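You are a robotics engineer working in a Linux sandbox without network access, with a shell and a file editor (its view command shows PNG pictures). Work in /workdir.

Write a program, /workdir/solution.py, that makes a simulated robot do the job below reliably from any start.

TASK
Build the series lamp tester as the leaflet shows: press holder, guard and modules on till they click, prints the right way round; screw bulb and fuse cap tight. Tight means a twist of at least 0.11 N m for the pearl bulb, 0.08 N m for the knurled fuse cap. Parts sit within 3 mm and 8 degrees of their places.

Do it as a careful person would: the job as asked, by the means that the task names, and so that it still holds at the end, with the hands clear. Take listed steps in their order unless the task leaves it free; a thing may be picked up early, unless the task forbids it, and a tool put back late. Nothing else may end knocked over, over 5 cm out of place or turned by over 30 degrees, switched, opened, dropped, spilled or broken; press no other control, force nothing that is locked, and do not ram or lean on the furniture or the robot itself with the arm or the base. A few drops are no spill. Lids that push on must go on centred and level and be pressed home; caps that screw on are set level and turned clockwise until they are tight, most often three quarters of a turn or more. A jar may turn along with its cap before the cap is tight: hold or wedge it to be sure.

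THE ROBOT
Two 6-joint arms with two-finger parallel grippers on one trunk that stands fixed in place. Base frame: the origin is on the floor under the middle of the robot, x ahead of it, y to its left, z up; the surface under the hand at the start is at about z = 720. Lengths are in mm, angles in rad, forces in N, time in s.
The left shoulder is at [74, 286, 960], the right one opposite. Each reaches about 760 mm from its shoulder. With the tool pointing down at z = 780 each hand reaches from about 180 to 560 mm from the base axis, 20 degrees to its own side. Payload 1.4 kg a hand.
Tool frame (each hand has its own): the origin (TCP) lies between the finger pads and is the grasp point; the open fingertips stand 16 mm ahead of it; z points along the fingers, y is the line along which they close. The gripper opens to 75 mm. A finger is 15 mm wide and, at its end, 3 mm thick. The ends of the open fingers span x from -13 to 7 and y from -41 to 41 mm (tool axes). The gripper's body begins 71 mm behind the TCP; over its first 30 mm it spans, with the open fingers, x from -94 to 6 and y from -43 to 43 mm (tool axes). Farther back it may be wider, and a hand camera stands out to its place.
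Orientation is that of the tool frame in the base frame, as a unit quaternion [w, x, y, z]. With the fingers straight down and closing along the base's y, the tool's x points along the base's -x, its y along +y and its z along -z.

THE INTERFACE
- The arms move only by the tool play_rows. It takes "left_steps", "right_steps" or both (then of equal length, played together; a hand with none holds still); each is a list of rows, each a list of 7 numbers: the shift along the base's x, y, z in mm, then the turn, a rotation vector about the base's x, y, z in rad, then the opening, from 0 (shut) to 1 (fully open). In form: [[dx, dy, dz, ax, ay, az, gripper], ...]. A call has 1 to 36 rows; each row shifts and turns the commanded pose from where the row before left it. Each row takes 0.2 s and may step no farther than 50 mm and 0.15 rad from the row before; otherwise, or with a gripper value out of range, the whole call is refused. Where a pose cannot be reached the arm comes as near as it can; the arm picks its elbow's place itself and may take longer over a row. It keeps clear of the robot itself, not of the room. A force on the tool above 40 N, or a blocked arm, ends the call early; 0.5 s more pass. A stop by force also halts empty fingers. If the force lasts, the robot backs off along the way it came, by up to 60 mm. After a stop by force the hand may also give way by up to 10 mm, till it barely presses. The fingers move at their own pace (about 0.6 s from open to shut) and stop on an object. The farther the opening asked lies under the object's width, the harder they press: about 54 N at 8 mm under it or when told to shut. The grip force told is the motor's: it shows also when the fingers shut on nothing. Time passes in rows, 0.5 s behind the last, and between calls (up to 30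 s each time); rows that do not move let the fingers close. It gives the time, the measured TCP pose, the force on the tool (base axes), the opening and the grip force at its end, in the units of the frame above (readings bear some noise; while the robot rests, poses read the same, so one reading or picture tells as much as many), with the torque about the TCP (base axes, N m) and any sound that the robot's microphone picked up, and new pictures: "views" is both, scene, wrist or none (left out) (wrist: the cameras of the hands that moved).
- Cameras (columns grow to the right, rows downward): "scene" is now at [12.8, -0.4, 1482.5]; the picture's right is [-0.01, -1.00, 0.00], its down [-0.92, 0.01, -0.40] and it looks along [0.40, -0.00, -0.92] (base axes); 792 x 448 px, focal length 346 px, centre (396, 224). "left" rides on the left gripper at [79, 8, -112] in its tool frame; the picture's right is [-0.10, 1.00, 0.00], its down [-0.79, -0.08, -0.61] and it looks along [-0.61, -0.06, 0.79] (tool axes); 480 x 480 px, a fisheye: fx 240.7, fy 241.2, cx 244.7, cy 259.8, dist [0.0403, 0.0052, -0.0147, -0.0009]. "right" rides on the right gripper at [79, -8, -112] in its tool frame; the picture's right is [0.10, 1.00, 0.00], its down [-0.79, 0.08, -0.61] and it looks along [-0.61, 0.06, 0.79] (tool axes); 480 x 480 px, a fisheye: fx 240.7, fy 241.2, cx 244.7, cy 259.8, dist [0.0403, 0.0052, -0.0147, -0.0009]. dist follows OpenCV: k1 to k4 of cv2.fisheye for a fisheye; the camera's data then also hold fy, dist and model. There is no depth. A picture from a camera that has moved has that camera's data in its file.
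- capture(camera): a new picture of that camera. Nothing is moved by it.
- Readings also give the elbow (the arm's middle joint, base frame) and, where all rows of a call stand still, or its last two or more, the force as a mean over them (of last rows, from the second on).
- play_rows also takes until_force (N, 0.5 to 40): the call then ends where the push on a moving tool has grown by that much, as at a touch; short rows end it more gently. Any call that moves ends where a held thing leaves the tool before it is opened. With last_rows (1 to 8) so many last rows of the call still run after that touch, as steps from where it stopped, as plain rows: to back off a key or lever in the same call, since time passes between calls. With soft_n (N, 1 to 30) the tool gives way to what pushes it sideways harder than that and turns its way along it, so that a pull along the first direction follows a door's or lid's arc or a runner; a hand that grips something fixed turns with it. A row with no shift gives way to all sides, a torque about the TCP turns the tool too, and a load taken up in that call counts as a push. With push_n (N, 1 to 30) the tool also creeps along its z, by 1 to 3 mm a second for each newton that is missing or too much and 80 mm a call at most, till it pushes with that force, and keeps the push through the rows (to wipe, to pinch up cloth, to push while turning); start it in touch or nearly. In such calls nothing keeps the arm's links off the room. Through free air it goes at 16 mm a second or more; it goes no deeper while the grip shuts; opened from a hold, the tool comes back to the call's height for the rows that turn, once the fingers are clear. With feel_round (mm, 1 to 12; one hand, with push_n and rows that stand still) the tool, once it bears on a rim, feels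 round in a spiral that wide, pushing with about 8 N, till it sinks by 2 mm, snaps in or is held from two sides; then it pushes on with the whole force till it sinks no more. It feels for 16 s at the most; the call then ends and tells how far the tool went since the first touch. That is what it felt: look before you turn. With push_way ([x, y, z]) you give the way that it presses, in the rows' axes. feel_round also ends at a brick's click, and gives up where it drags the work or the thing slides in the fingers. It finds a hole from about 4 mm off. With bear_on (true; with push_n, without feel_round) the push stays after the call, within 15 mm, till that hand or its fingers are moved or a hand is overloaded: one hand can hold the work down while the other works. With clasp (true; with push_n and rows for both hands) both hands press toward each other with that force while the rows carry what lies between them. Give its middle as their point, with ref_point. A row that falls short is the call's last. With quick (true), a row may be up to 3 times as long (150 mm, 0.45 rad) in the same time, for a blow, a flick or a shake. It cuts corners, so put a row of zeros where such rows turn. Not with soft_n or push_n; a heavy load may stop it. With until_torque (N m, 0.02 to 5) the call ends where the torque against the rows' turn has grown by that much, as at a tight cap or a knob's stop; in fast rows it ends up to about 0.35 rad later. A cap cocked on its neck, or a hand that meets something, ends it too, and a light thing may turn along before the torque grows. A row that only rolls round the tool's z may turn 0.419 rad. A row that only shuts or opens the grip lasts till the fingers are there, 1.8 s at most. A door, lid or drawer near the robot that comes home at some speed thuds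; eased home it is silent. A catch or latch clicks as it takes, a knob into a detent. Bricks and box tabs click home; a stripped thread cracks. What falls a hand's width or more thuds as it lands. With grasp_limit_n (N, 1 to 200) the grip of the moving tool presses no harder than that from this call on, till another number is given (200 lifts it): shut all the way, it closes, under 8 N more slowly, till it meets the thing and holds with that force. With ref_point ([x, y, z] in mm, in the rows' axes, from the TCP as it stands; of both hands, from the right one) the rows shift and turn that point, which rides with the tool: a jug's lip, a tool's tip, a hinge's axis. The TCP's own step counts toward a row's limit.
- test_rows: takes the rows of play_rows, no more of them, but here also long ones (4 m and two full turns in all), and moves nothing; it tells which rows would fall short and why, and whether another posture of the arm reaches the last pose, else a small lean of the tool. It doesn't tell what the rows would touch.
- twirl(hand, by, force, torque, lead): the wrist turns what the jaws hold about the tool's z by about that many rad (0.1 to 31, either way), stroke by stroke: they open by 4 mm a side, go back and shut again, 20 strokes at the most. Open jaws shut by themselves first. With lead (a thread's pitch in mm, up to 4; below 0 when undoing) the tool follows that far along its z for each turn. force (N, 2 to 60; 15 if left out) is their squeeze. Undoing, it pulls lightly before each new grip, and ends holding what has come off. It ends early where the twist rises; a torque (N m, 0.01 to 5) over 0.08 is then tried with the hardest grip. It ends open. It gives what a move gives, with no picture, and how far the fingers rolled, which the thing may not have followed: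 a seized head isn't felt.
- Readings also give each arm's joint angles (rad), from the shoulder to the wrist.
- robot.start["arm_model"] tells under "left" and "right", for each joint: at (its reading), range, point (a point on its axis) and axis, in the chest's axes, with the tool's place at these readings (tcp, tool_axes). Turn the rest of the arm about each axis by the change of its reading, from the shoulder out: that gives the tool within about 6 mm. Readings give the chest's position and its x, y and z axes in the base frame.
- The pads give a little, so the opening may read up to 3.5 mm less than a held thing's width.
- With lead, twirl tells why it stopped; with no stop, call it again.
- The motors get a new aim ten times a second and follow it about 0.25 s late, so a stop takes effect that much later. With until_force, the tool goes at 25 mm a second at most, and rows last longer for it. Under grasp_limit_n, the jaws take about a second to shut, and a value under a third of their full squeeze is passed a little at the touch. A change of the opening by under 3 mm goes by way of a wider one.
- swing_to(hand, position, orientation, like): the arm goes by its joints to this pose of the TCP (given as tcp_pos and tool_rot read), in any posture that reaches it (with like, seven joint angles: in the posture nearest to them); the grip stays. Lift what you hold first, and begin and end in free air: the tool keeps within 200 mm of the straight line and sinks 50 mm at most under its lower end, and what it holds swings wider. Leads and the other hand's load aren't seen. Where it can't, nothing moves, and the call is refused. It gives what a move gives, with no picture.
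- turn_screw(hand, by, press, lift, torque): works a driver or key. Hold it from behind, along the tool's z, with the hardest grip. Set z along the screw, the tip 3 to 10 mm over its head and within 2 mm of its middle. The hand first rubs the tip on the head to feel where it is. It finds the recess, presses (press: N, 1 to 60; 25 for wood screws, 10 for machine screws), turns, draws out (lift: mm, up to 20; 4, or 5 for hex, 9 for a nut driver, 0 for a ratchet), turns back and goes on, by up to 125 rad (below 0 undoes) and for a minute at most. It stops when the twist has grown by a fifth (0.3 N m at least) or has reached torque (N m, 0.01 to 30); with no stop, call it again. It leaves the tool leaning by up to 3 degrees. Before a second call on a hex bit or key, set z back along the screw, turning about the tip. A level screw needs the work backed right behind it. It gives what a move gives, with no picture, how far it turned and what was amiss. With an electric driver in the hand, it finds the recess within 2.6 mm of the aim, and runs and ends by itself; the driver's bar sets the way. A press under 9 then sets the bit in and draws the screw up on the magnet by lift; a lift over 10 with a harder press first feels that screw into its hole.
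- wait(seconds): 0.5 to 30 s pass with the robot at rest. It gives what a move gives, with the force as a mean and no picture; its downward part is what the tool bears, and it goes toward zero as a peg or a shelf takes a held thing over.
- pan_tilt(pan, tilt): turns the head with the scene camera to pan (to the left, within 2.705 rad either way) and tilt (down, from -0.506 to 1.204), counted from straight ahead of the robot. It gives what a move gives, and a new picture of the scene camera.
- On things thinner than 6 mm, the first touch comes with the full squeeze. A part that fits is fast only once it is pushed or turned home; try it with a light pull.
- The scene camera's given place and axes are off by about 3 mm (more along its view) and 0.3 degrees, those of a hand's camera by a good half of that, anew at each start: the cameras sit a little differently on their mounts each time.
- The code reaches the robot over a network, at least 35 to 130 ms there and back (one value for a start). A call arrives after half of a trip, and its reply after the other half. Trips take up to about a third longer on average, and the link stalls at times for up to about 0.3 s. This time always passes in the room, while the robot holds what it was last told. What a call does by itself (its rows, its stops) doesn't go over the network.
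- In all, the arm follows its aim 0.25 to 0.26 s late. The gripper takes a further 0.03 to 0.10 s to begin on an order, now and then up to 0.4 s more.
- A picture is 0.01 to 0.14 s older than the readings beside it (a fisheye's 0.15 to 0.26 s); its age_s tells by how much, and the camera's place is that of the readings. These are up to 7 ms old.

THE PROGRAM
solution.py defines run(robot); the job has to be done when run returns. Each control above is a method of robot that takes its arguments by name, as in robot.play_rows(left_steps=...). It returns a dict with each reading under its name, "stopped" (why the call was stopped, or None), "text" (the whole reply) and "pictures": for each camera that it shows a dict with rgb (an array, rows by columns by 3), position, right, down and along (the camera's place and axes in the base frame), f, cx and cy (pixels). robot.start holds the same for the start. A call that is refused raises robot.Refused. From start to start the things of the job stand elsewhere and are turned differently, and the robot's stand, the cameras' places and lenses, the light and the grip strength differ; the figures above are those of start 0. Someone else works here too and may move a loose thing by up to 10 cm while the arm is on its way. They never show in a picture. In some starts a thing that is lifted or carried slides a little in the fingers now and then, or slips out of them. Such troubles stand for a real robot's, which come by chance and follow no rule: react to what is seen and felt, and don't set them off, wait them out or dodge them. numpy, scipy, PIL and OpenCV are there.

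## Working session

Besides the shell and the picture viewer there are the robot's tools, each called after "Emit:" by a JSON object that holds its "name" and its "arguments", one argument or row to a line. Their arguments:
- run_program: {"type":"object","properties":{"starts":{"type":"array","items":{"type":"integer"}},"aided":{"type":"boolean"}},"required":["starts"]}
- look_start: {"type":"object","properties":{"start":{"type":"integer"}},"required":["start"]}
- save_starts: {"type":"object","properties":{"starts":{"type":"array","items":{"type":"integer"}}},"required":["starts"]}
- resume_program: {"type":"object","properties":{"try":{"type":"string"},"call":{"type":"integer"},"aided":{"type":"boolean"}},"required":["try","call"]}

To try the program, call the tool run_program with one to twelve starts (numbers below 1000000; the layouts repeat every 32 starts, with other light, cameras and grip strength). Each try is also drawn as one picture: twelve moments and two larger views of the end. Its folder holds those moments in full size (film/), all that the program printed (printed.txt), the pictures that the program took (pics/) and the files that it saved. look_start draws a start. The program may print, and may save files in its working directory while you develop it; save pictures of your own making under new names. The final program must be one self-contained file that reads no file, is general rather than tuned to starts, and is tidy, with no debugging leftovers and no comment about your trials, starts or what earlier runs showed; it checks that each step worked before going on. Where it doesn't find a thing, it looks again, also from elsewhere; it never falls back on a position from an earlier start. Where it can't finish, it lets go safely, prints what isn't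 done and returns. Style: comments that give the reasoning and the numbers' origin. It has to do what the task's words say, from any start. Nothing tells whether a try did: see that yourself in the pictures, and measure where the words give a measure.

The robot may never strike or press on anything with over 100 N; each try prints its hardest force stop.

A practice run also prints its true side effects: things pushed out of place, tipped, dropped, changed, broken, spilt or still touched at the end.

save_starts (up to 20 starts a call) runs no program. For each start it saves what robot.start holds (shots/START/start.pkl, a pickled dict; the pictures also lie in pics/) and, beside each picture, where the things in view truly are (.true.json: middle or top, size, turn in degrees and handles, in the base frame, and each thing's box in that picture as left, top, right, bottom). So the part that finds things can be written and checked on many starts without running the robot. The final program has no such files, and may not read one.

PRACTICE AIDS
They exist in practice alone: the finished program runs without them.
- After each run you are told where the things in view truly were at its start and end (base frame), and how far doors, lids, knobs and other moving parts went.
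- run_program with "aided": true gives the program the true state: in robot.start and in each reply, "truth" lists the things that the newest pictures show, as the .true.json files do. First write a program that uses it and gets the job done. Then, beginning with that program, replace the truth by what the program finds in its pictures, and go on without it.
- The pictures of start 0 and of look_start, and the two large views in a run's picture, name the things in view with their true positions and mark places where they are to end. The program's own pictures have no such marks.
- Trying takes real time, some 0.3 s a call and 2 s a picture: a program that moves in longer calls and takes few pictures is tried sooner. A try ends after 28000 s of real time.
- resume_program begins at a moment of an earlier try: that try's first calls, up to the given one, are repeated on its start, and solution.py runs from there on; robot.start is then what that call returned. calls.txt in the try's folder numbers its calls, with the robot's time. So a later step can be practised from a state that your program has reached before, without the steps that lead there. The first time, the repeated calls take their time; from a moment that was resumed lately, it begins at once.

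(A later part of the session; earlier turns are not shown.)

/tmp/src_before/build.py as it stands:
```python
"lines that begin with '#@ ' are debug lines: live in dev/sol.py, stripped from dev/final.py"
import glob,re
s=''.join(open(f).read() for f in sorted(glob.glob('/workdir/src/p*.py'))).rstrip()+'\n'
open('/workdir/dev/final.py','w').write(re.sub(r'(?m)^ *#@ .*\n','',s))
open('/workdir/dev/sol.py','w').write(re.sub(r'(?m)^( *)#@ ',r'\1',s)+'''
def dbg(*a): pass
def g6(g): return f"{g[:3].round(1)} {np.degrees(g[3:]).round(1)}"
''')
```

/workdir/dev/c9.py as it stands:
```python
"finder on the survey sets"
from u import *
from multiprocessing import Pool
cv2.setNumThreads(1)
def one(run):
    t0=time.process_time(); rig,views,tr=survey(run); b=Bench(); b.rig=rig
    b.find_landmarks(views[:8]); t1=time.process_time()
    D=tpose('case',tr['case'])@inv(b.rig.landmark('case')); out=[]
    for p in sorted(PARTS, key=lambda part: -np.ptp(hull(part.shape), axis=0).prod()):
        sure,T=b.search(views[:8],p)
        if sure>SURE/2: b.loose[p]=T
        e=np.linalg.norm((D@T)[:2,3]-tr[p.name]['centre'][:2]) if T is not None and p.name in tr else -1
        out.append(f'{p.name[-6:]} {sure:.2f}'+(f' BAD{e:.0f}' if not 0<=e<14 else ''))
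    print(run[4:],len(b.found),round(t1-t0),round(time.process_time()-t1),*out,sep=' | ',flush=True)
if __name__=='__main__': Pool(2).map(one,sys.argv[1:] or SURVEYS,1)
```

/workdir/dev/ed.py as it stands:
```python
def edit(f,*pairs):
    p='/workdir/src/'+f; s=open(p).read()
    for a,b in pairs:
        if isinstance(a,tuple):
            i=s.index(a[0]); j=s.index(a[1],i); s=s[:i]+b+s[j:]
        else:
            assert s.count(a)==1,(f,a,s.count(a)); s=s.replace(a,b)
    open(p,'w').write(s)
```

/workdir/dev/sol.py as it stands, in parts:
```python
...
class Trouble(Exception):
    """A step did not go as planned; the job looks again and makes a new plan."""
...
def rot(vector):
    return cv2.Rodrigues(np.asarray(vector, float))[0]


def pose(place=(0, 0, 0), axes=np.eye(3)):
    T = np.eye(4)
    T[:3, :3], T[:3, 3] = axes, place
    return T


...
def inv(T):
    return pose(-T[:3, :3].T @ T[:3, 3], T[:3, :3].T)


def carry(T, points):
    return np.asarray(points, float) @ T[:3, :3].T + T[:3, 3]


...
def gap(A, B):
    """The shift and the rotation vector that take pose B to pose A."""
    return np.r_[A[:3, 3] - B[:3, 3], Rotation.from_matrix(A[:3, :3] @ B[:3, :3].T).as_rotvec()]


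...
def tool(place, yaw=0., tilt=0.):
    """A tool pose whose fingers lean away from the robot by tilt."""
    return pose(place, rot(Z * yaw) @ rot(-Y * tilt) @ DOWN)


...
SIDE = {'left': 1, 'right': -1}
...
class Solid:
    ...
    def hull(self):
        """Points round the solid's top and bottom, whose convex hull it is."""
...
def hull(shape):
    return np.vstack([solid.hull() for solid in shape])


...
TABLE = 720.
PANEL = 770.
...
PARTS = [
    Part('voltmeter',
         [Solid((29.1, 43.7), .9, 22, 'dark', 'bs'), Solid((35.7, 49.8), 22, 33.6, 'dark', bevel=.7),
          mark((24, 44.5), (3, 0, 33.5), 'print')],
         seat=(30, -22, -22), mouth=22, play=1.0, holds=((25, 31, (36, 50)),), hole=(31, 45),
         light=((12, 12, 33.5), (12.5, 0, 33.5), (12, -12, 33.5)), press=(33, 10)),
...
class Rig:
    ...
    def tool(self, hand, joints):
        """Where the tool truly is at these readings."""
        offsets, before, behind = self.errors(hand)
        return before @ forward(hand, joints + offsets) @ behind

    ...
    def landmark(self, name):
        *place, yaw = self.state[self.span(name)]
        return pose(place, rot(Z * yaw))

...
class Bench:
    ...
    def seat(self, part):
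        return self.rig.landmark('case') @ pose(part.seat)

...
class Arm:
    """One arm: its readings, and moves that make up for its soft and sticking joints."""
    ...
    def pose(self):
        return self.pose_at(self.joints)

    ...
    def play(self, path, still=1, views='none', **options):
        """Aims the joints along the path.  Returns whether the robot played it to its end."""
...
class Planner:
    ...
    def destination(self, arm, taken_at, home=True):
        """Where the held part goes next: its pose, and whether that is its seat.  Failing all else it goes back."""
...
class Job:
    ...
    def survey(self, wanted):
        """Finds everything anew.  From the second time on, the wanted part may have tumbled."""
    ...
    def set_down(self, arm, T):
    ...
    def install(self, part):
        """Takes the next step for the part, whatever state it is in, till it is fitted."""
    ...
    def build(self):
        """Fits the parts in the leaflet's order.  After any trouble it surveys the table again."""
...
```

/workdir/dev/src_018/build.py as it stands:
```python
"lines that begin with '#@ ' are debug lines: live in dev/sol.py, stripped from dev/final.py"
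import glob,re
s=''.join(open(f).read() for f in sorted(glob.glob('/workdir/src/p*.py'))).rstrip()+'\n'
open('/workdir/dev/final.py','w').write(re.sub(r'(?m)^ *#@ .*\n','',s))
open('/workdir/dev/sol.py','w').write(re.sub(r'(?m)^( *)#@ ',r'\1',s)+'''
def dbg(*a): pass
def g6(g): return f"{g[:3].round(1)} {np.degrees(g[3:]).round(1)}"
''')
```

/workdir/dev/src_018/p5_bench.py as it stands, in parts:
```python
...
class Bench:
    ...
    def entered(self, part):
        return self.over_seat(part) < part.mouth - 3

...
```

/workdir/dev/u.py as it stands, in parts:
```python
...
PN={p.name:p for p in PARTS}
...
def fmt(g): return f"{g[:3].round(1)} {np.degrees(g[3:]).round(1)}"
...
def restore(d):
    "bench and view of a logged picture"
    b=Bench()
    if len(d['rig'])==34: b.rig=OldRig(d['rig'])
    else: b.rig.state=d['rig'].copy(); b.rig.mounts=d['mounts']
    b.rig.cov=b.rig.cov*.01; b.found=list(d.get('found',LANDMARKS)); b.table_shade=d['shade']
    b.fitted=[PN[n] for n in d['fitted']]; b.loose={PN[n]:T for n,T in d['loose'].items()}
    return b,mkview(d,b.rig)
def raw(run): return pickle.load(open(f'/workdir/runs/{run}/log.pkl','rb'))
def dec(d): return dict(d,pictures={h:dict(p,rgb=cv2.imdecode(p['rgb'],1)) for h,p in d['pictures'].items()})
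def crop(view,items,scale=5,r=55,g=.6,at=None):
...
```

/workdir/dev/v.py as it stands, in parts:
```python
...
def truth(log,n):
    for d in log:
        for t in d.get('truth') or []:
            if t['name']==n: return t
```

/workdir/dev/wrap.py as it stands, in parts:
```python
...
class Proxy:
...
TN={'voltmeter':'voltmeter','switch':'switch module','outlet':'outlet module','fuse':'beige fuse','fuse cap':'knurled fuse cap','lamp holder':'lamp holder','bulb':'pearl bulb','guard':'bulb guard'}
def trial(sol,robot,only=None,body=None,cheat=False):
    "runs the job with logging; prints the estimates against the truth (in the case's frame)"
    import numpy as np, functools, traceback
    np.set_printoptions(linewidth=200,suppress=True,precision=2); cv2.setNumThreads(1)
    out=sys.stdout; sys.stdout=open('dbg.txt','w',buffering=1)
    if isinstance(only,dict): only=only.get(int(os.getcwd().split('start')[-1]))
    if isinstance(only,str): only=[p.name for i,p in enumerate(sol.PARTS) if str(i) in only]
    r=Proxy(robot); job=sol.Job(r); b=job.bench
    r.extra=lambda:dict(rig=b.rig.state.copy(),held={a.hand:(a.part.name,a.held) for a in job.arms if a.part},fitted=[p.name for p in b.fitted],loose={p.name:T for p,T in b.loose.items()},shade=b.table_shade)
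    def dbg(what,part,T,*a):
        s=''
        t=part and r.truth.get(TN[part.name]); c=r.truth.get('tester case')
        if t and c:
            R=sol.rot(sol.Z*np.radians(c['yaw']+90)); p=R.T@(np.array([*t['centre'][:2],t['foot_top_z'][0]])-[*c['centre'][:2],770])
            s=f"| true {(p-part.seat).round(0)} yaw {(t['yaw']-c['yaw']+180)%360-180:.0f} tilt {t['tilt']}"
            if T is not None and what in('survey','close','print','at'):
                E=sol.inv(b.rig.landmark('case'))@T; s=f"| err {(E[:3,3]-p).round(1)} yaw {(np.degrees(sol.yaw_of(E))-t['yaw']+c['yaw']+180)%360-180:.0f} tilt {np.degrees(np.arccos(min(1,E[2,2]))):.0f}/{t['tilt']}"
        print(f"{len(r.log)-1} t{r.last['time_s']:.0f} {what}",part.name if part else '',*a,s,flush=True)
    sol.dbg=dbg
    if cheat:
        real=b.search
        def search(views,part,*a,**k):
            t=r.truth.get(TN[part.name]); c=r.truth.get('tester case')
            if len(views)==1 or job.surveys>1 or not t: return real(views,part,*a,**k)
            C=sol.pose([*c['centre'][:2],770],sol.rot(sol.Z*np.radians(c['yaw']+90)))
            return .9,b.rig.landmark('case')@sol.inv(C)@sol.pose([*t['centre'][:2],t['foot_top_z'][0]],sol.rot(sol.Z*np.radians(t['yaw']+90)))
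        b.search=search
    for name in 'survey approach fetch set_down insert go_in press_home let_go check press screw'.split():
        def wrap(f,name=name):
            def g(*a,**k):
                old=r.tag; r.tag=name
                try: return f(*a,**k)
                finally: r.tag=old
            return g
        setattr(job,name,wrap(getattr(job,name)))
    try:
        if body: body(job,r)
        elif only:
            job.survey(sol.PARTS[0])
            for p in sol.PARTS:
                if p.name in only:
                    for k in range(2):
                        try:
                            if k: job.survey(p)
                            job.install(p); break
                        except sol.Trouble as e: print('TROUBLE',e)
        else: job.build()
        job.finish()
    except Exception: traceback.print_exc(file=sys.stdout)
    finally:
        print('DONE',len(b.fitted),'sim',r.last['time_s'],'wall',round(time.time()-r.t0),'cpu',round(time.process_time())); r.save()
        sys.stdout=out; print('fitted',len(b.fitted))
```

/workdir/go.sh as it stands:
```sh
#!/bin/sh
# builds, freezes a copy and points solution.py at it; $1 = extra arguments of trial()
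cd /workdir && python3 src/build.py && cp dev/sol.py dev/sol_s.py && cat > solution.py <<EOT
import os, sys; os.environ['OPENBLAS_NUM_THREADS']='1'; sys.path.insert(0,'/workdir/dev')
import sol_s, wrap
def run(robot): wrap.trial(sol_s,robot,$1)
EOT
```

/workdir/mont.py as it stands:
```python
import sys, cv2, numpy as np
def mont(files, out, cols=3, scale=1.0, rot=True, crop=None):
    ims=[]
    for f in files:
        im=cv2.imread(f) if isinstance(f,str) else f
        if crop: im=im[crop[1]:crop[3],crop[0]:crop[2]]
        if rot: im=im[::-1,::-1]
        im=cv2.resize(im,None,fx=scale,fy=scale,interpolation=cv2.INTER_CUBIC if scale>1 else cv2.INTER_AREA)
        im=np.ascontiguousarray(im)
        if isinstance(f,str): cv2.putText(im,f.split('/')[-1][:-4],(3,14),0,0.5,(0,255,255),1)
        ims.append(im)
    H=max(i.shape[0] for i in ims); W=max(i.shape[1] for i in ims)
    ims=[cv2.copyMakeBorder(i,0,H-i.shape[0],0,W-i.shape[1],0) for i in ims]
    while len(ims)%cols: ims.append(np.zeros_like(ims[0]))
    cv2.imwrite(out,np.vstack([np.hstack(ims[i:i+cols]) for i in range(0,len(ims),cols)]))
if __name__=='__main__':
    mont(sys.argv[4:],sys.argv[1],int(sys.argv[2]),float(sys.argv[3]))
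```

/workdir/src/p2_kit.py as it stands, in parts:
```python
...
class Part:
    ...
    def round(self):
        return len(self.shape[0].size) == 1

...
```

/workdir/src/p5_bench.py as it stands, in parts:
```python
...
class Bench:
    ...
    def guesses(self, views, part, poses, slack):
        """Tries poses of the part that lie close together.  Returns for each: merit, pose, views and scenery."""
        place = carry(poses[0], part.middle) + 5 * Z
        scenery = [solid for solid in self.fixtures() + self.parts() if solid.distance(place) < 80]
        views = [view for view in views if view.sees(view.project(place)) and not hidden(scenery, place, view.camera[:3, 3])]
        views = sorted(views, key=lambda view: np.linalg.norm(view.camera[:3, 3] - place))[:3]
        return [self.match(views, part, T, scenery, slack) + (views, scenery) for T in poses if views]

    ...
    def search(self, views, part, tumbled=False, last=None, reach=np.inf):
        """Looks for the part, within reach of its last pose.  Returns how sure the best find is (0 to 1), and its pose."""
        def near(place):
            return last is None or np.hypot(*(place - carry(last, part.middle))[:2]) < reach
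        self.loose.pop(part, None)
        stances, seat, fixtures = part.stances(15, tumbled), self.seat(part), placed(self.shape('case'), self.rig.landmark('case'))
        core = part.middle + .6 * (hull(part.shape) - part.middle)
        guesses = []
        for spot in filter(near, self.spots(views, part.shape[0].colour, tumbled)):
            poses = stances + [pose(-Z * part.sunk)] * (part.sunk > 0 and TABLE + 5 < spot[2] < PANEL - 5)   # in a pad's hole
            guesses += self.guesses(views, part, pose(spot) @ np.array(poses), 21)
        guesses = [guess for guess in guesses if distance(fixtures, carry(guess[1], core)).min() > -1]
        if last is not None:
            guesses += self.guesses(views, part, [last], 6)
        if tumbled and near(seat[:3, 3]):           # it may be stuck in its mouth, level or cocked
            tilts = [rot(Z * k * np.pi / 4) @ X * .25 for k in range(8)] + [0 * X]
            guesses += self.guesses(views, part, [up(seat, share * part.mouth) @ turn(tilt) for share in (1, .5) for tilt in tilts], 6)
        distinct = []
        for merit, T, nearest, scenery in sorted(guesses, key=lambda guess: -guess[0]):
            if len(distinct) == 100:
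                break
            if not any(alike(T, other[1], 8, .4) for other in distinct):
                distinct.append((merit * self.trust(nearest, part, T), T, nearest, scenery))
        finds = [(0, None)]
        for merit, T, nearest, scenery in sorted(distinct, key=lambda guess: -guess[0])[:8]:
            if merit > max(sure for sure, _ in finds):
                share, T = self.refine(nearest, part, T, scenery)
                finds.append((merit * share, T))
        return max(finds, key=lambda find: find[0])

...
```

```bash
cd /workdir/dev && python3 - <<'E'
p='wrap.py'; s=open(p).read()
s=s.replace("def trial(sol,robot,only=None,body=None,cheat=False):","def trial(sol,robot,only=None,body=None,cheat=False,drops=0,tries=5):")
s=s.replace("    if isinstance(only,dict): only=only.get(int(os.getcwd().split('start')[-1]))","    start=int(os.getcwd().split('start')[-1])\n    if isinstance(only,dict): only=only.get(start)\n    if isinstance(drops,dict): drops=drops.get(start,0)")
s=s.replace("shade=b.table_shade)","shade=b.table_shade,mounts=b.rig.mounts,found=list(b.found),entered={p.name:h for p,h in b.entered.items()})")
a=s.index("    if cheat:"); b=s.index("    for name in 'survey approach")
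s=s[:a]+'''    if cheat:
        real=b.search
        def search(views,part,tumbled=False,*a):
            t=r.truth.get(TN[part.name]); c=r.truth.get('tester case')
            if len(views)==1 or not t: return real(views,part,tumbled,*a)
            C=sol.pose([*c['centre'][:2],770],sol.rot(sol.Z*np.radians(c['yaw']+90)))
            T=b.rig.landmark('case')@sol.inv(C)@sol.pose([*t['centre'][:2],t['foot_top_z'][0]],sol.rot(sol.Z*np.radians(t['yaw']+90)))
            if t['tilt']<2: return .9,T
            return real(views,part,True,T,35) if tumbled or part.name not in dropped[-1:] else (0,None)
        b.search=search
    dropped=[]
    if drops:
        import random; rnd=random.Random(start); play=sol.Arm.play
        left={p.name:(drops if isinstance(drops,int) else drops.count(str(i))) for i,p in enumerate(sol.PARTS)}
        def dropping(arm,path,*a,**k):
            if arm.part and left[arm.part.name] and len(path)>5 and rnd.random()<.8:
                name=arm.part.name; left[name]-=1; dropped.append(name); play(arm,path[:rnd.randint(2,len(path))],still=0)
                dbg('DROP',arm.part,None,(arm.pose@arm.held)[:3,3].round()); arm.part=None
                arm.opening=arm.gripped+20; play(arm,[],still=3); arm.opening=0; play(arm,[],still=2)
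                raise sol.Trouble(f'the {name} was dropped on purpose')
            return play(arm,path,*a,**k)
        sol.Arm.play=dropping
'''+s[b:]
a=s.index("        elif only:"); b=s.index("        else: job.build()")
s=s[:a]+'''        elif only:
            job.survey(sol.PARTS[0])
            for p in sol.PARTS:
                if p.name in only:
                    job.planner.failed=[]
                    for k in range(tries):
                        try:
                            if k: job.survey(p)
                            if k>2 and job.carrier: job.set_down(job.carrier, job.planner.destination(job.carrier, job.taken_at, home=False)[0])
                            job.install(p); print('FITTED',p.name); break
                        except sol.Trouble as e: print('TROUBLE',e)
                    else:
                        print('GIVEN UP',p.name)
                        if job.carrier or p in sol.PARTS[3:]: break
                        b.entered={}
'''+s[b:]
s=s.replace("'cpu',round(time.process_time()))","'cpu',round(time.process_time()),'MB',__import__('resource').getrusage(0).ru_maxrss//1024)")
open(p,'w').write(s)
E
cd /workdir && ./go.sh "cheat=True,drops=1,tries=4,only={64:'012',65:'012',73:'012',78:'012',66:'34',67:'34',75:'34',85:'34',68:'567',69:'567',70:'567',91:'567'}" && cat solution.py && cd dev && OPENBLAS_NUM_THREADS=1 timeout 500 python3 c9.py 014_start0 014_start9 014_start14 014_start16; cat c6.py
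```

```text
import os, sys; os.environ['OPENBLAS_NUM_THREADS']='1'; sys.path.insert(0,'/workdir/dev')
import sol_s, wrap
def run(robot): wrap.trial(sol_s,robot,cheat=True,drops=1,tries=4,only={64:'012',65:'012',73:'012',78:'012',66:'34',67:'34',75:'34',85:'34',68:'567',69:'567',70:'567',91:'567'})
"planner on the true layouts"
from u import *
import json
class Fake:
    start={}
def layout(k):
    T={}
    for f in glob.glob(f'/workdir/shots/{k}/pics/*.true.json'):
        d=json.load(open(f))
        for t in (d['things'] if isinstance(d,dict) else d): T.setdefault(t['name'],t)
    for r in glob.glob(f'/workdir/runs/01[34]_start{k}'):
        for n,t in truths(load(r.split('/')[-1])).items(): T.setdefault(TN[n],t)
    return {k:T[n] for k,n in TN.items() if n in T}
def setup(tr):
    b=Bench(); arms=[]
    for h in SIDE:
        a=Arm.__new__(Arm); a.hand=h; a.rig=b.rig; a.part=None; arms.append(a)
    for n in LANDMARKS:
        if n in tr: b.rig.put(n,tpose(n,tr[n])); b.found.append(n)
    for p in PARTS:
        if p.name in tr: b.loose[p]=tpose(p.name,tr[p.name])
    return b,Planner(b,arms)
tl=lambda T:int(np.degrees(np.arccos(min(1,-T[2,2]))))
def solve(b,pl,p):
    out=''
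    for _ in range(5):
        T=b.loose[p]; arm,g,w=pl.pick(p); arm.part=p; arm.held=inv(g); arm.gripped=w; del b.loose[p]
        D,seated=pl.destination(arm,T); arm.part=None
        out+=f'{arm.hand[0].upper()}{tl(T@g)}'+('' if tl(T@g)==tl(D@g) else f'>{tl(D@g)}')
        r=min(room(arm.solve(T@g)),room(arm.solve(up(D@g,p.mouth+p.over+8 if seated else 10)))); out+=f'({r:.2f})'*bool(r<.17)
        if seated: break
        b.loose[p]=D; out+=f'@{D[0,3]:.0f},{D[1,3]:.0f} '
    if p.thread: arm,g,w,an=pl.stroke(p,7); out+=f'/{arm.hand[0].upper()}{tl(g)}x{np.ptp(an):.1f}'
    return out
def one(k):
    t0=time.time(); tr=layout(k)
    if 'case' not in tr: return f'{k} no case'
    b,pl=setup(tr); out=[]
    for p in PARTS:
        try: out.append(solve(b,pl,p) if p in b.loose else '-')
        except Trouble as e: out.append('FAIL '+str(e))
        b.loose.pop(p,None); b.fitted.append(p)
    return f"{k} {tr['case']['centre'][:2]} "+' | '.join(out)+f' {time.time()-t0:.0f}s'
if __name__=='__main__':
    from multiprocessing import Pool
    for l in Pool(2).imap(one,range(32)): print(l,flush=True)multiprocessing.pool.RemoteTraceback: 
"""
Traceback (most recent call last):
  File "/workdir/dev/c9.py", line 10, in one
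    sure,T=b.search(views[:8],p)
           ~~~~~~~~^^^^^^^^^^^^^
  File "/workdir/dev/sol.py", line 943, in search
    poses = stances + [pose(-Z * part.sunk)] * (part.sunk > 0 and TABLE + 5 < spot[2] < PANEL - 5)   # in a pad's hole
                      ~~~~~~~~~~~~~~~~~~~~~~~^~~~~~~~~~~~~~~~~~~~~~~~~~~~~~~~~~~~~~~~~~~~~~~~~~~~~
TypeError: can't multiply sequence by non-int of type 'numpy.bool'
"""

The above exception was the direct cause of the following exception:

Traceback (most recent call last):
  File "/workdir/dev/c9.py", line 15, in <module>
    if __name__=='__main__': Pool(2).map(one,sys.argv[1:] or SURVEYS,1)
                             ~~~~~~~~~~~^^^^^^^^^^^^^^^^^^^^^^^^^^^^^^^
TypeError: can't multiply sequence by non-int of type 'numpy.bool'
```

```bash
cd /workdir/dev && python3 - <<'E'
from ed import edit
edit('p5_bench.py',("""            poses = stances + [pose(-Z * part.sunk)] * (part.sunk > 0 and TABLE + 5 < spot[2] < PANEL - 5)   # in a pad's hole
            guesses += self.guesses(views, part, pose(spot) @ np.array(poses), 21)
""","""            in_pad = [pose(-Z * part.sunk)] if part.sunk and TABLE + 5 < spot[2] < PANEL - 5 else []
            guesses += self.guesses(views, part, pose(spot) @ np.array(stances + in_pad), 21)
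"""))
p='c6.py'; s=open(p).read()
s=s.replace("a.part=None; arms.append(a)","a.part=None; T=tool((300,400*SIDE[h],960)); x,y,z,w=Rotation.from_matrix(T[:3,:3]).as_quat(); a.reading={h+'_tcp_pos':T[:3,3],h+'_tool_rot':[w,x,y,z]}; arms.append(a)")
open(p,'w').write(s)
E
cd .. && python3 src/build.py && cd dev && export OPENBLAS_NUM_THREADS=1 && timeout 250 python3 c9.py 014_start0 014_start9 014_start14 014_start16; timeout 320 python3 c6.py
```

```text
start0 | 4 | 10 | 49 | guard 0.53 | holder 0.43 | bulb 0.27 | tmeter 0.30 | outlet 0.36 | switch 0.29 | se cap 0.41 | fuse 0.19
start9 | 4 | 9 | 90 | guard 0.41 | holder 0.32 | bulb 0.41 | tmeter 0.26 | outlet 0.34 | switch 0.26 | se cap 0.67 | fuse 0.21
start14 | 4 | 9 | 52 | guard 0.52 | holder 0.24 | bulb 0.35 | tmeter 0.51 | outlet 0.41 | switch 0.39 | se cap 0.54 | fuse 0.32
start16 | 4 | 8 | 43 | guard 0.53 | holder 0.40 | bulb 0.33 | tmeter 0.33 | outlet 0.40 | switch 0.35 | se cap 0.44 | fuse 0.22
0 [515.0, 0.0] R48@340,-300 R24 | R18 | R6 | R18 | R18/R24x1.8 | L11 | L18/L24x1.8 | L24 30s
1 [465.0, -100.0] R6 | R0 | R0 | R0 | R0/R6x1.8 | L18 | L24/R18x1.8 | L29 29s
2 [465.0, 50.0] R24 | R11 | R6 | R6 | R6/R18x1.8 | L0 | L0/L6x1.8 | L18 23s
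3 [465.0, 0.0] R18 | R6 | R0 | R0 | R0/R11x1.8 | L0 | L6/L11x1.8 | L18 23s
4 [465.0, 0.0] R18 | R6 | R0 | R0 | R24/R11x1.8 | L0 | L6/L11x1.8 | L18 24s
5 [465.0, -50.0] R11 | R0 | R0 | R0 | R0/R6x1.8 | L6 | L24/L18x1.8 | L24 23s
6 [515.0, 0.0] R24 | R18 | R6 | R18 | R18/R24x1.8 | L18 | L18/L24x1.8 | L24 24s
7 [515.0, 0.0] R24(0.05) | R18 | R6 | R18 | R18/R24x1.8 | L18 | L24/L24x1.8 | L24 22s
8 [465.0, -150.0] R0 | R0 | R0 | R0 | R18/R0x1.8 | L24 | L29/R11x1.8 | L36 23s
9 [615.0, -200.0] R36 | R36 | R18 | R29 | R29/R36x1.6 | R42 | R36/R42x1.6 | R54 20s
10 [515.0, 0.0] R24 | R18 | R6 | R18 | R18/R24x1.8 | L18 | L18/L24x1.8 | L24 23s
11 [565.0, 0.0] R0@340,-300 R36 | R24 | R18 | R29 | R29/R36x1.8 | L24 | L30>29/L36x1.6 | L36 22s
12 [465.0, -50.0] R11 | R0 | R0 | R0 | R0/R6x1.8 | L6 | L11/L18x1.8 | L24 25s
13 [515.0, -100.0] R36@320,-300 R11 | R6 | R0 | R0 | R6/R11x1.8 | L29 | R42/R24x1.6 | L36 25s
14 [465.0, 0.0] R0@320,-80 R18 | R6 | R0 | R0 | L29/R11x1.8 | L0 | L6/L11x1.8 | L18 28s
15 [565.0, -50.0] R0@340,-300 R29 | R24 | R11 | - | R24/R29x1.6 | L29 | L30/L42x1.6 | L42 21s
16 [465.0, -100.0] R6 | R0 | R0 | R0 | R18/R6x1.8 | L18 | L30>29/R18x1.8 | L29 23s
17 [465.0, 0.0] R18 | R6 | R0 | R0 | L29/R11x1.8 | L0 | L6/L11x1.8 | L18 26s
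18 [515.0, 0.0] R24 | R18 | R6 | R18 | R18/R24x1.8 | L18 | L18/L24x1.8 | L24 23s
19 [465.0, 50.0] R0@320,-120 L18 | R11 | R6 | R6 | L24/R18x1.8 | L0 | L0/L6x1.8 | L18 31s
20 [465.0, 0.0] R36 | R6 | R0 | R0 | R0/R11x1.8 | L0 | L6/L11x1.8 | L18 26s
21 [465.0, 50.0] R36 | R11 | R6 | R6 | R11/R18x1.8 | L0 | L0/L6x1.8 | L18 22s
22 no case
23 [465.0, -50.0] R11 | R0 | R0 | R0 | R0/R6x1.8 | L6 | L18/L18x1.8 | L24 27s
24 [465.0, 0.0] R11(0.10) | R6 | R0 | R0 | R0/R11x1.8 | L0 | L6/L11x1.8 | L18 26s
25 [465.0, -50.0] R6 | R0 | R0 | R0 | R0/R6x1.8 | L6 | L18/L18x1.8 | L24 26s
```

```bash
cd /workdir/dev && export OPENBLAS_NUM_THREADS=1 && grep -h "check lamp" ../runs/018_start43/dbg.txt | cut -c1-150; cat > t7.py <<'E'
from u import *
ims=[]
for run,ks,n in (('018_start59',(187,269),'fuse cap'),('018_start43',[int(l.split()[0]) for l in open('/workdir/runs/018_start43/dbg.txt') if 'check lamp' in l][:2],'lamp holder')):
    log=raw(run); p=PN[n]
    for k in ks:
        b,v=restore(dec(dict(log[k],rig=log[k+1]['rig']))); t0=time.time(); b.loose.pop(p,None)
        sure,T=b.search([v],p,True,b.seat(p),100); print(run,k,round(sure,2),fmt(gap(T,b.seat(p))),'tilt',np.degrees(np.arccos(T[2,2])).round(),round(time.time()-t0))
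        ims.append(crop(v,[(p.shape,T)],scale=3,r=65,at=carry(b.seat(p),Z*20)))
mont(ims,'/workdir/v/a.png',4)
E
timeout 500 python3 t7.py
```

```text
328 t854 check lamp holder 0.45/137 merit 0.42 [-0.9 -1.3 16.2] [ 0.3 -0.2 -0. ] | true [ 5. -5.  0.] yaw -94 tilt 17
368 t1016 check lamp holder 0.46/136 merit 0.36 [-0.4 -0.2  9.6] [ 0.1 -0.1 -0. ] | true [ 5. -5.  0.] yaw -94 tilt 17
406 t1151 check lamp holder 0.41/138 merit 0.33 [-0.3 -0.2  9.5] [ 0.1 -0.1 -0. ] | true [ 5. -5.  0.] yaw -94 tilt 17
445 t1288 check lamp holder 0.31/137 merit 0.36 [-0.6 -1.  14.1] [ 0.2 -0.1 -0. ] | true [ 5. -5.  0.] yaw -94 tilt 17
018_start59 187 0.27 [ 1.8 -1.7  9.4] [-23.9  87.8  26.7] tilt 90.0 3
018_start59 269 0.2 [ 2.1 -3.5 14.1] [14.5 -0.   3.5] tilt 14.0 4
018_start43 328 0.22 [ 0.2 -0.2  8.2] [10.5 10.7  0.2] tilt 15.0 13
018_start43 368 0.23 [ 0.3  1.  10.8] [10.3 10.5 -0.3] tilt 15.0 13
```

View /workdir/v/a.png

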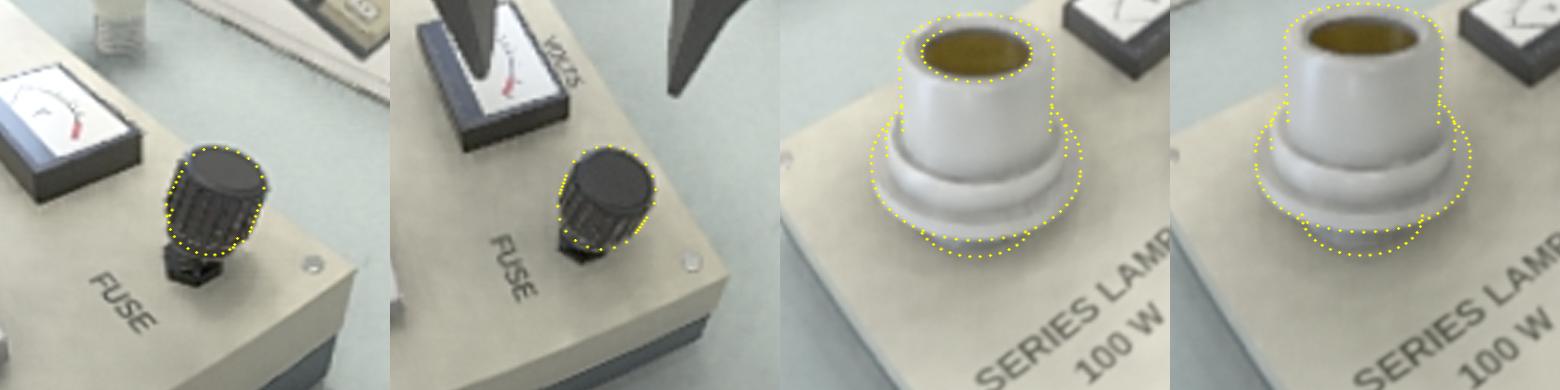

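```bash
cd /workdir/dev && python3 - <<'E'
from ed import edit
edit('p5_bench.py',("core = part.middle + .6 * (hull(part.shape) - part.middle)","core = part.middle + np.multiply.outer([0, .3, .6], hull(part.shape) - part.middle)"))
E
cd /workdir && ./go.sh "cheat=True,drops=1,tries=4,only={64:'012',65:'012',73:'012',78:'012',66:'34',67:'34',75:'34',85:'34',68:'567',69:'567',70:'567',91:'567'}" && cd dev && OPENBLAS_NUM_THREADS=1 timeout 200 python3 t7.py
```

```text
018_start59 187 0.27 [ 1.8 -1.7  9.4] [-23.9  87.8  26.7] tilt 90.0 4
018_start59 269 0.2 [ 2.1 -3.5 14.1] [14.5 -0.   3.5] tilt 14.0 3
018_start43 328 0.22 [ 0.2 -0.2  8.2] [10.5 10.7  0.2] tilt 15.0 14
018_start43 368 0.23 [ 0.3  1.  10.8] [10.3 10.5 -0.3] tilt 15.0 11
```

Emit:
{"name": "run_program", "arguments": {
  "starts": [64,65,73,78,66,67,75,85,68,69,70,91],
  "aided": true
}}

```text
start 64: the simulator could not run this start; take another

start 65: the simulator could not run this start; take another

start 73: the simulator could not run this start; take another

start 78: the simulator could not run this start; take another

start 66: the simulator could not run this start; take another

start 67: the simulator could not run this start; take another

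start 75: the program ran to its end; ended at 255 s after 91 calls; force stops 0; side effects: none; picture: runs/019_start75/film.png
truly, at the start (base frame, mm): voltmeter middle [414.0, -238.0, 737.0], turned 18.0 degrees; outlet module middle [510.0, -270.0, 751.0], turned -90.0 degrees; knurled fuse cap middle [458.0, 55.0, 731.0], turned -134.0 degrees; lamp holder middle [531.0, 386.0, 773.0], turned -91.0 degrees; pearl bulb middle [424.0, 352.0, 757.0], turned -167.0 degrees; bulb guard middle [621.0, 345.0, 794.0], turned -91.0 degrees; tester case middle [565.0, 0.0, 750.0], turned -90.0 degrees; module pad middle [555.0, -230.0, 728.0], turned -90.0 degrees
truly, at the end (base frame, mm): beige fuse middle [497.0, -180.0, 739.0], turned -90.0 degrees; voltmeter middle [414.0, -238.0, 737.0], turned 18.0 degrees; switch module middle [600.0, -184.0, 754.0], turned -90.0 degrees; outlet module middle [510.0, -270.0, 751.0], turned -90.0 degrees; knurled fuse cap middle [458.0, 55.0, 731.0], turned -134.0 degrees; lamp holder middle [531.0, 386.0, 773.0], turned -91.0 degrees; pearl bulb middle [424.0, 352.0, 757.0], turned -167.0 degrees; bulb guard middle [621.0, 345.0, 794.0], turned -91.0 degrees; lamp parts pad middle [576.0, 345.0, 732.0], turned -91.0 degrees; module pad middle [555.0, -230.0, 728.0], turned -90.0 degrees
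fitted 0

start 85: the program ran to its end; ended at 338 s after 102 calls; force stops 0; side effects: none; picture: runs/019_start85/film.png
truly, at the start (base frame, mm): voltmeter middle [620.0, -6.0, 737.0], turned -63.0 degrees; switch module middle [490.0, -136.0, 754.0], turned -97.0 degrees; outlet module middle [391.0, -209.0, 751.0], turned -97.0 degrees; knurled fuse cap middle [369.0, 123.0, 731.0], turned 10.0 degrees; lamp holder middle [335.0, 460.0, 773.0], turned -63.0 degrees; pearl bulb middle [453.0, 274.0, 757.0], turned -115.0 degrees; bulb guard middle [433.0, 465.0, 794.0], turned -63.0 degrees; module pad middle [440.0, -175.0, 728.0], turned -97.0 degrees; tester case middle [465.0, 50.0, 750.0], turned -90.0 degrees; lamp parts pad middle [393.0, 445.0, 732.0], turned -63.0 degrees
truly, at the end (base frame, mm): beige fuse middle [488.0, -44.0, 786.0], turned 11.0 degrees; voltmeter middle [620.0, -6.0, 737.0], turned -63.0 degrees; switch module middle [490.0, -136.0, 754.0], turned -97.0 degrees; outlet module middle [390.0, -209.0, 751.0], turned -97.0 degrees; knurled fuse cap middle [369.0, 123.0, 731.0], turned 10.0 degrees; lamp holder middle [335.0, 460.0, 773.0], turned -63.0 degrees; pearl bulb middle [453.0, 274.0, 757.0], turned -115.0 degrees; bulb guard middle [433.0, 465.0, 794.0], turned -63.0 degrees; lamp parts pad middle [393.0, 445.0, 732.0], turned -63.0 degrees; module pad middle [440.0, -175.0, 728.0], turned -97.0 degrees; tester case middle [465.0, 50.0, 750.0], turned -90.0 degrees
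fitted 0

start 68: the program ran to its end; ended at 1359 s after 460 calls; force stops 0; side effects: none; picture: runs/019_start68/film.png
truly, at the start (base frame, mm): voltmeter middle [485.0, -285.0, 753.0], turned -102.0 degrees; switch module middle [496.0, -206.0, 754.0], turned -102.0 degrees; outlet module middle [391.0, -271.0, 751.0], turned -102.0 degrees; knurled fuse cap middle [594.0, -85.0, 731.0], turned -177.0 degrees; lamp holder middle [436.0, 362.0, 773.0], turned -95.0 degrees; pearl bulb middle [312.0, 295.0, 757.0], turned -99.0 degrees; bulb guard middle [522.0, 313.0, 794.0], turned -95.0 degrees; module pad middle [443.0, -241.0, 728.0], turned -102.0 degrees; tester case middle [465.0, 0.0, 750.0], turned -90.0 degrees; lamp parts pad middle [477.0, 318.0, 732.0], turned -95.0 degrees
truly, at the end (base frame, mm): beige fuse middle [396.0, -180.0, 739.0], turned -102.0 degrees; voltmeter middle [485.0, -285.0, 753.0], turned -102.0 degrees; switch module middle [496.0, -206.0, 754.0], turned -102.0 degrees; outlet module middle [391.0, -271.0, 751.0], turned -102.0 degrees; knurled fuse cap middle [594.0, -85.0, 731.0], turned -177.0 degrees; lamp holder middle [477.0, 68.0, 781.0], turned -35.0 degrees; pearl bulb middle [477.0, 68.0, 823.0], turned 63.0 degrees; bulb guard middle [477.0, 68.0, 826.0], turned -14.0 degrees; lamp parts pad middle [477.0, 318.0, 732.0], turned -95.0 degrees; module pad middle [443.0, -241.0, 728.0], turned -102.0 degrees
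fitted 3

start 69: the program ran to its end; ended at 545 s after 189 calls; force stops 0; side effects: none; picture: runs/019_start69/film.png
truly, at the start (base frame, mm): beige fuse middle [408.0, -221.0, 739.0], turned -103.0 degrees; voltmeter middle [495.0, -328.0, 753.0], turned -103.0 degrees; switch module middle [508.0, -248.0, 754.0], turned -103.0 degrees; outlet module middle [401.0, -312.0, 751.0], turned -103.0 degrees; knurled fuse cap middle [371.0, 26.0, 731.0], turned 44.0 degrees; lamp holder middle [450.0, 323.0, 773.0], turned -104.0 degrees; pearl bulb middle [574.0, 77.0, 757.0], turned 100.0 degrees; bulb guard middle [528.0, 262.0, 794.0], turned -104.0 degrees; module pad middle [454.0, -283.0, 728.0], turned -103.0 degrees; tester case middle [465.0, -50.0, 750.0], turned -90.0 degrees; lamp parts pad middle [484.0, 273.0, 732.0], turned -104.0 degrees
truly, at the end (base frame, mm): beige fuse middle [408.0, -221.0, 739.0], turned -103.0 degrees; voltmeter middle [495.0, -328.0, 753.0], turned -103.0 degrees; switch module middle [508.0, -248.0, 754.0], turned -103.0 degrees; outlet module middle [401.0, -312.0, 751.0], turned -103.0 degrees; knurled fuse cap middle [371.0, 26.0, 731.0], turned 44.0 degrees; lamp holder middle [477.0, 18.0, 781.0], turned 168.0 degrees; pearl bulb middle [472.0, 33.0, 828.0], turned 41.0 degrees; bulb guard middle [526.0, 265.0, 794.0], turned -95.0 degrees; module pad middle [454.0, -283.0, 728.0], turned -103.0 degrees; lamp parts pad middle [484.0, 273.0, 732.0], turned -104.0 degrees; tester case middle [465.0, -50.0, 750.0], turned -90.0 degrees
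fitted 1

start 70: the program ran to its end; ended at 619 s after 204 calls; force stops 0; side effects: none; picture: runs/019_start70/film.png
truly, at the start (base frame, mm): voltmeter middle [542.0, -279.0, 753.0], turned -89.0 degrees; switch module middle [535.0, -199.0, 754.0], turned -89.0 degrees; outlet module middle [447.0, -286.0, 751.0], turned -89.0 degrees; knurled fuse cap middle [401.0, -95.0, 731.0], turned -90.0 degrees; lamp holder middle [461.0, 406.0, 773.0], turned -93.0 degrees; pearl bulb middle [399.0, 236.0, 757.0], turned -93.0 degrees; bulb guard middle [549.0, 361.0, 794.0], turned -93.0 degrees; module pad middle [491.0, -245.0, 728.0], turned -89.0 degrees; tester case middle [515.0, 0.0, 750.0], turned -90.0 degrees
truly, at the end (base frame, mm): beige fuse middle [432.0, -196.0, 739.0], turned -89.0 degrees; voltmeter middle [542.0, -279.0, 753.0], turned -89.0 degrees; switch module middle [535.0, -199.0, 754.0], turned -89.0 degrees; outlet module middle [447.0, -286.0, 751.0], turned -89.0 degrees; knurled fuse cap middle [401.0, -95.0, 731.0], turned -90.0 degrees; lamp holder middle [527.0, 68.0, 781.0], turned 153.0 degrees; pearl bulb middle [527.0, 68.0, 823.0], turned 82.0 degrees; bulb guard middle [527.0, 68.0, 826.0], turned 164.0 degrees; lamp parts pad middle [504.0, 363.0, 732.0], turned -93.0 degrees; module pad middle [491.0, -245.0, 728.0], turned -89.0 degrees
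fitted 3

start 91: the simulator could not run this start; take another
```

```bash
cd /workdir/runs; ls -d 019*; for d in 019*; do echo == $d; ls $d | tr '\n' ' '; tail -n 2 $d/dbg.txt | cut -c1-200; done; free -m; dmesg 2>/dev/null | tail -5
```

```text
019_start64
019_start65
019_start66
019_start67
019_start68
019_start69
019_start70
019_start73
019_start75
019_start78
019_start85
019_start91
== 019_start64
dbg.txt pics printed.txt solution.py 35 t79 DROP voltmeter [ 338. -300.  781.] | true [-207. -280.   35.] yaw 30 tilt 1
TROUBLE the voltmeter was dropped on purpose
== 019_start65
dbg.txt pics printed.txt solution.py 52 t111 survey fuse cap 0.90 | err [0. 0. 0.] yaw 0 tilt 0/0
52 t111 survey fuse 0.90 | err [0. 0. 0.] yaw 0 tilt 0/0
== 019_start66
dbg.txt pics printed.txt solution.py 53 t111 survey fuse 0.90 | err [ 0. -0.  0.] yaw 0 tilt 0/0
55 t128 close fuse 0.19 reach 40 | err [-0.3 -0.6  0. ] yaw -0 tilt 0/0
== 019_start67
dbg.txt pics printed.txt solution.py 52 t115 survey switch 0.90 | err [ 0. -0.  0.] yaw 0 tilt 0/0
52 t115 survey fuse cap 0.90 | err [ 0. -0.  0.] yaw 0 tilt 0/0
== 019_start68
calls.txt dbg.txt film film.png log.pkl pics printed.txt solution.py not done: voltmeter, switch, outlet, fuse, fuse cap
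DONE 3 sim 1358.8 wall 2709 cpu 305 MB 417
== 019_start69
calls.txt dbg.txt film film.png log.pkl pics printed.txt solution.py not done: voltmeter, switch, outlet, fuse, fuse cap, bulb, guard
DONE 1 sim 545.1 wall 1437 cpu 162 MB 400
== 019_start70
calls.txt dbg.txt film film.png log.pkl pics printed.txt solution.py not done: voltmeter, switch, outlet, fuse, fuse cap
DONE 3 sim 618.8 wall 1519 cpu 138 MB 388
== 019_start73
dbg.txt pics printed.txt solution.py 52 t119 survey lamp holder 0.90 | err [0. 0. 0.] yaw 0 tilt 0/0
52 t119 survey bulb 0.90 | err [0. 0. 0.] yaw 0 tilt 0/0
== 019_start75
calls.txt dbg.txt film film.png log.pkl pics printed.txt solution.py not done: voltmeter, switch, outlet, fuse, fuse cap, lamp holder, bulb, guard
DONE 0 sim 254.5 wall 1004 cpu 94 MB 402
== 019_start78
dbg.txt pics printed.txt solution.py 56 t121 survey fuse cap 0.90 | err [0. 0. 0.] yaw 0 tilt 0/0
56 t121 survey fuse 0.90 | err [ 0. -0.  0.] yaw 0 tilt 0/0
== 019_start85
calls.txt dbg.txt film film.png log.pkl pics printed.txt solution.py not done: voltmeter, switch, outlet, fuse, fuse cap, lamp holder, bulb, guard
DONE 0 sim 338.1 wall 1125 cpu 124 MB 381
== 019_start91
dbg.txt pics printed.txt solution.py TROUBLE the lamp holder was dropped on purpose
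51 t111 survey guard 0.90 | err [-0.  0.  0.] yaw 0 tilt 0/0
               total        used        free      shared  buff/cache   available
Mem:            3987         354        3526          13         328        3633
Swap:              0           0           0
```

```bash
cd /workdir/runs && for s in 75 85 69; do echo == $s; grep -v "survey .* 0.90" 019_start$s/dbg.txt | cut -c1-175; done
```

```text
== 75
26 t58 close fuse 0.16 reach 40 | err [0.1 0.6 0.1] yaw 0 tilt 0/0
26 t58 close fuse 0.16 reach 140 | err [0.1 0.6 0.1] yaw 0 tilt 0/0
TROUBLE the fuse is not where it was
47 t113 close fuse 0.09 reach 40 | err [-1.8 -7.5 14.5] yaw 0 tilt 0/0
47 t113 close fuse 0.10 reach 140 | err [-36.3 -98.7  -3. ] yaw 0 tilt 0/0
TROUBLE the fuse is not where it was
68 t167 close fuse 0.12 reach 40 | err [-37.1 -27.5  -4.6] yaw -0 tilt 0/0
68 t167 close fuse 0.13 reach 140 | err [-37.1 -38.1  -2.8] yaw -0 tilt 0/0
TROUBLE the fuse is not where it was
90 t249 close fuse 0.07 reach 40 | err [-37.3 -40.1  -3.5] yaw 0 tilt 0/0
90 t249 close fuse 0.09 reach 140 | err [-36.4 -94.9  -2.9] yaw 0 tilt 0/0
TROUBLE the fuse is not where it was
GIVEN UP fuse
not done: voltmeter, switch, outlet, fuse, fuse cap, lamp holder, bulb, guard
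DONE 0 sim 254.5 wall 1004 cpu 94 MB 402
== 85
25 t59 close fuse 0.41 reach 40 | err [ 0.3  1.1 -0. ] yaw 7 tilt 0/0
28 t65 at fuse 1.00/50 moved [-0.3 -0.4 -0.1] [ 0. -0.  0.] arm off [-2.   0.6 -1. ] [-0.1  0.3  0.4] | err [-0.   0.7 -0.1] yaw 7 tilt 0/0
30 t70 width  right 4.5 tilt 0 
31 t71 to  True [498. -36. 758.] [0. 0. 1.] 
32 t77 DROP fuse [488. -42. 804.] | true [-10.  -6.  46.] yaw 101 tilt 0
TROUBLE the fuse was dropped on purpose
55 t135 check fuse 0.22/50 merit 0.23 [ 0.3  0.5 15.2] [-0.1  0.   0.1] | true [-10.  -6.  12.] yaw 101 tilt 0
55 t135 close fuse 0.14 by its mouth | err [-69.2  44.1   1.8] yaw 80 tilt 90/0
TROUBLE the fuse is not in its mouth
76 t211 check fuse 0.21/50 merit 0.34 [0.  0.1 1. ] [-0.  0.  0.] | true [-10.  -6.  12.] yaw 101 tilt 0
76 t211 close fuse 0.19 by its mouth | err [-69.2  44.2   1.7] yaw 80 tilt 90/0
79 t236 close fuse 0.11 reach 40 | err [-66.1  46.9   2.8] yaw -32 tilt 90/0
79 t236 close fuse 0.16 reach 140 | err [-96.4 -20.9   1.9] yaw 94 tilt 90/0
TROUBLE the fuse is not where it was
99 t308 check fuse 0.16/50 merit 0.00 [ -0.   -0.3 -22.6] [ 0. -0. -0.] | true [-10.  -6.  12.] yaw 101 tilt 0
99 t308 close fuse 0.29 by its mouth | err [-0.2  0.2 32. ] yaw 79 tilt 180/0
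101 t323 close fuse 0.11 reach 40 | err [-46.4  -9.   -0.9] yaw 168 tilt 90/0
101 t323 close fuse 0.14 reach 140 | err [ 95.   77.2 -51.9] yaw 164 tilt 90/0
TROUBLE the fuse is not where it was
GIVEN UP fuse
not done: voltmeter, switch, outlet, fuse, fuse cap, lamp holder, bulb, guard
DONE 0 sim 338.1 wall 1125 cpu 124 MB 381
== 69
25 t56 close lamp holder 0.33 reach 40 | err [ 2.2  0.2 -0.4] yaw -3 tilt 1/0
28 t63 at lamp holder 0.80/227 moved [ 0.6 -0.  -0.8] [ 0.1 -0.  -0.2] arm off [-1.8 -0.8 -1.9] [-0.3  0.6 -0. ] | err [ 2.8  0.1 -1.2] yaw -3 tilt 0/0
31 t71 width  left 38.9 tilt 0 
32 t72 to  True [476.  18. 752.] [0. 0. 1.] 
33 t76 DROP lamp holder [456. 284. 837.] | true [-22. 266.  85.] yaw -25 tilt 0
   [34 insert] None ['heard: thud']
TROUBLE the lamp holder was dropped on purpose
55 t138 close lamp holder 0.11 reach 40 | err [ 11.3  -1.8 -23. ] yaw 19 tilt 1/0
55 t138 close lamp holder 0.12 reach 140 | err [ 16.4  -7.8 -25. ] yaw 19 tilt 1/0
TROUBLE the lamp holder is not where it was
78 t215 close lamp holder 0.32 reach 40 | err [ 0.9  0.3 -1. ] yaw -2 tilt 0/0
81 t224 at lamp holder 0.83/229 moved [ 0.5  0.4 -0.5] [ 0.3 -0.1 -0.1] arm off [ 2.5 -0.6  3.4] [-0.3 -0.4 -0.2] | err [ 1.4  0.6 -1.5] yaw -2 tilt 0/0
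85 t237 width  left 39.4 tilt 7 
86 t238 to  True [476.  18. 752.] [0. 0. 1.] 
88 t247 in hand  0.86/176 [ 0.7 -0.1 -0.4] [ 1.   0.9 -0. ] 
88 t247 offset lamp holder [-6.3  0.5 34.1] [ 1.7  2.6 -0.4] | true [-5.  0. 33.] yaw -102 tilt 3
94 t264 in hand  0.75/175 [-0.3 -0.3  0.1] [-0.3  0.3  0. ] 
94 t264 offset lamp holder [-1.4 -4.  24.2] [-0.5  0.2 -0.5] | true [-1. -3. 24.] yaw -102 tilt 1
96 t269 in hand  0.78/174 [ 0.  -0.1 -0.1] [-0. -0.  0.] 
96 t269 offset lamp holder [-0.2 -1.2 20.5] [ 0.  -0.1  0. ] | true [ 0. -1. 20.] yaw -102 tilt 1
100 t280 in hand  0.79/176 [ 0.  -0.1 -0. ] [-0.1 -0.   0. ] 
100 t280 offset lamp holder [ 0.4  0.5 19.4] [-0.1  0.1 -0. ] | true [ 0.  1. 20.] yaw -102 tilt 1
101 t282 went  [-1.1 -0.4  5.9] [-0.3 -0.1 -0.2] 
101 t282 went  [-1.1 -0.4  5.9] [-0.3 -0.1 -0.2] 
102 t284 went  [ 0.8 -0.1 -0. ] [-0.3 -0.1  0.3] 
   [103 press_home] None ['heard: snap']
103 t286 push  8 True 807.2 
108 t294 check lamp holder 0.69/123 merit 0.61 [-0.1  0.1 -1.6] [ 0.1 -0.1 -0. ] | true [0. 0. 0.] yaw -102 tilt 0
FITTED lamp holder
110 t303 close bulb 0.31 reach 40 | err [-0.6  2.1 -0.4] yaw -1 tilt 0/0
113 t312 at bulb 0.59/130 moved [-1.6 -3.1 -0.2] [0.3 0.5 0. ] arm off [1.9 1.1 2.5] [-0.3 -0.6  0.1] | err [-2.2 -1.  -0.7] yaw -1 tilt 1/0
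117 t324 width  left 43.1 tilt 23 
118 t326 to  True [477.  18. 786.] [0. 0. 1.] 
120 t334 in hand  0.66/96 [ 1.2 -0.9  0.6] [ 0. -2. -0.] 
120 t334 offset bulb [-0.8  3.  48.4] [ 0.3 -1.1  0.3] | true [-2.  3. 48.] yaw 136 tilt 1
122 t337 in hand  0.55/96 [ 0.1  0.2 -0.3] [ 0.2  0.2 -0. ] 
122 t337 offset bulb [-0.6 -2.  27.6] [ 0.1  0.2 -0.4] | true [-1. -2. 27.] yaw 135 tilt 1
123 t340 DROP bulb [482.  16. 812.] | true [ 4. -1. 25.] yaw 135 tilt 2
TROUBLE the bulb was dropped on purpose
147 t411 check bulb 0.24/46 merit 0.05 [-0.1  0.3 -4.1] [-0.1 -0.   0. ] | true [-5. 15. -6.] yaw 131 tilt 47
147 t411 close bulb 0.15 by its mouth | err [ 28.6  48.2 -47.8] yaw -146 tilt 80/47
TROUBLE the bulb is not in its mouth
165 t460 survey bulb 0.08 | err [ 1.9  6.7 -1.2] yaw -0 tilt 0/47
167 t475 check bulb 0.17/54 merit 0.07 [ 0.1 -0.3 16.6] [ 0.1  0.  -0. ] | true [-5. 15. -6.] yaw 131 tilt 47
167 t475 close bulb 0.15 by its mouth | err [ 31.9  54.1 -47.4] yaw -151 tilt 80/47
TROUBLE the bulb is not in its mouth
186 t522 survey bulb 0.10 | err [ 0.4  4.4 -3.5] yaw -0 tilt 0/47
188 t540 close bulb 0.10 reach 40 | err [-3.  10.   4.3] yaw -0 tilt 0/47
188 t540 close bulb 0.10 reach 140 | err [-3.  10.   4.3] yaw -0 tilt 0/47
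TROUBLE the bulb is not where it was
GIVEN UP bulb
not done: voltmeter, switch, outlet, fuse, fuse cap, bulb, guard
DONE 1 sim 545.1 wall 1437 cpu 162 MB 400
```

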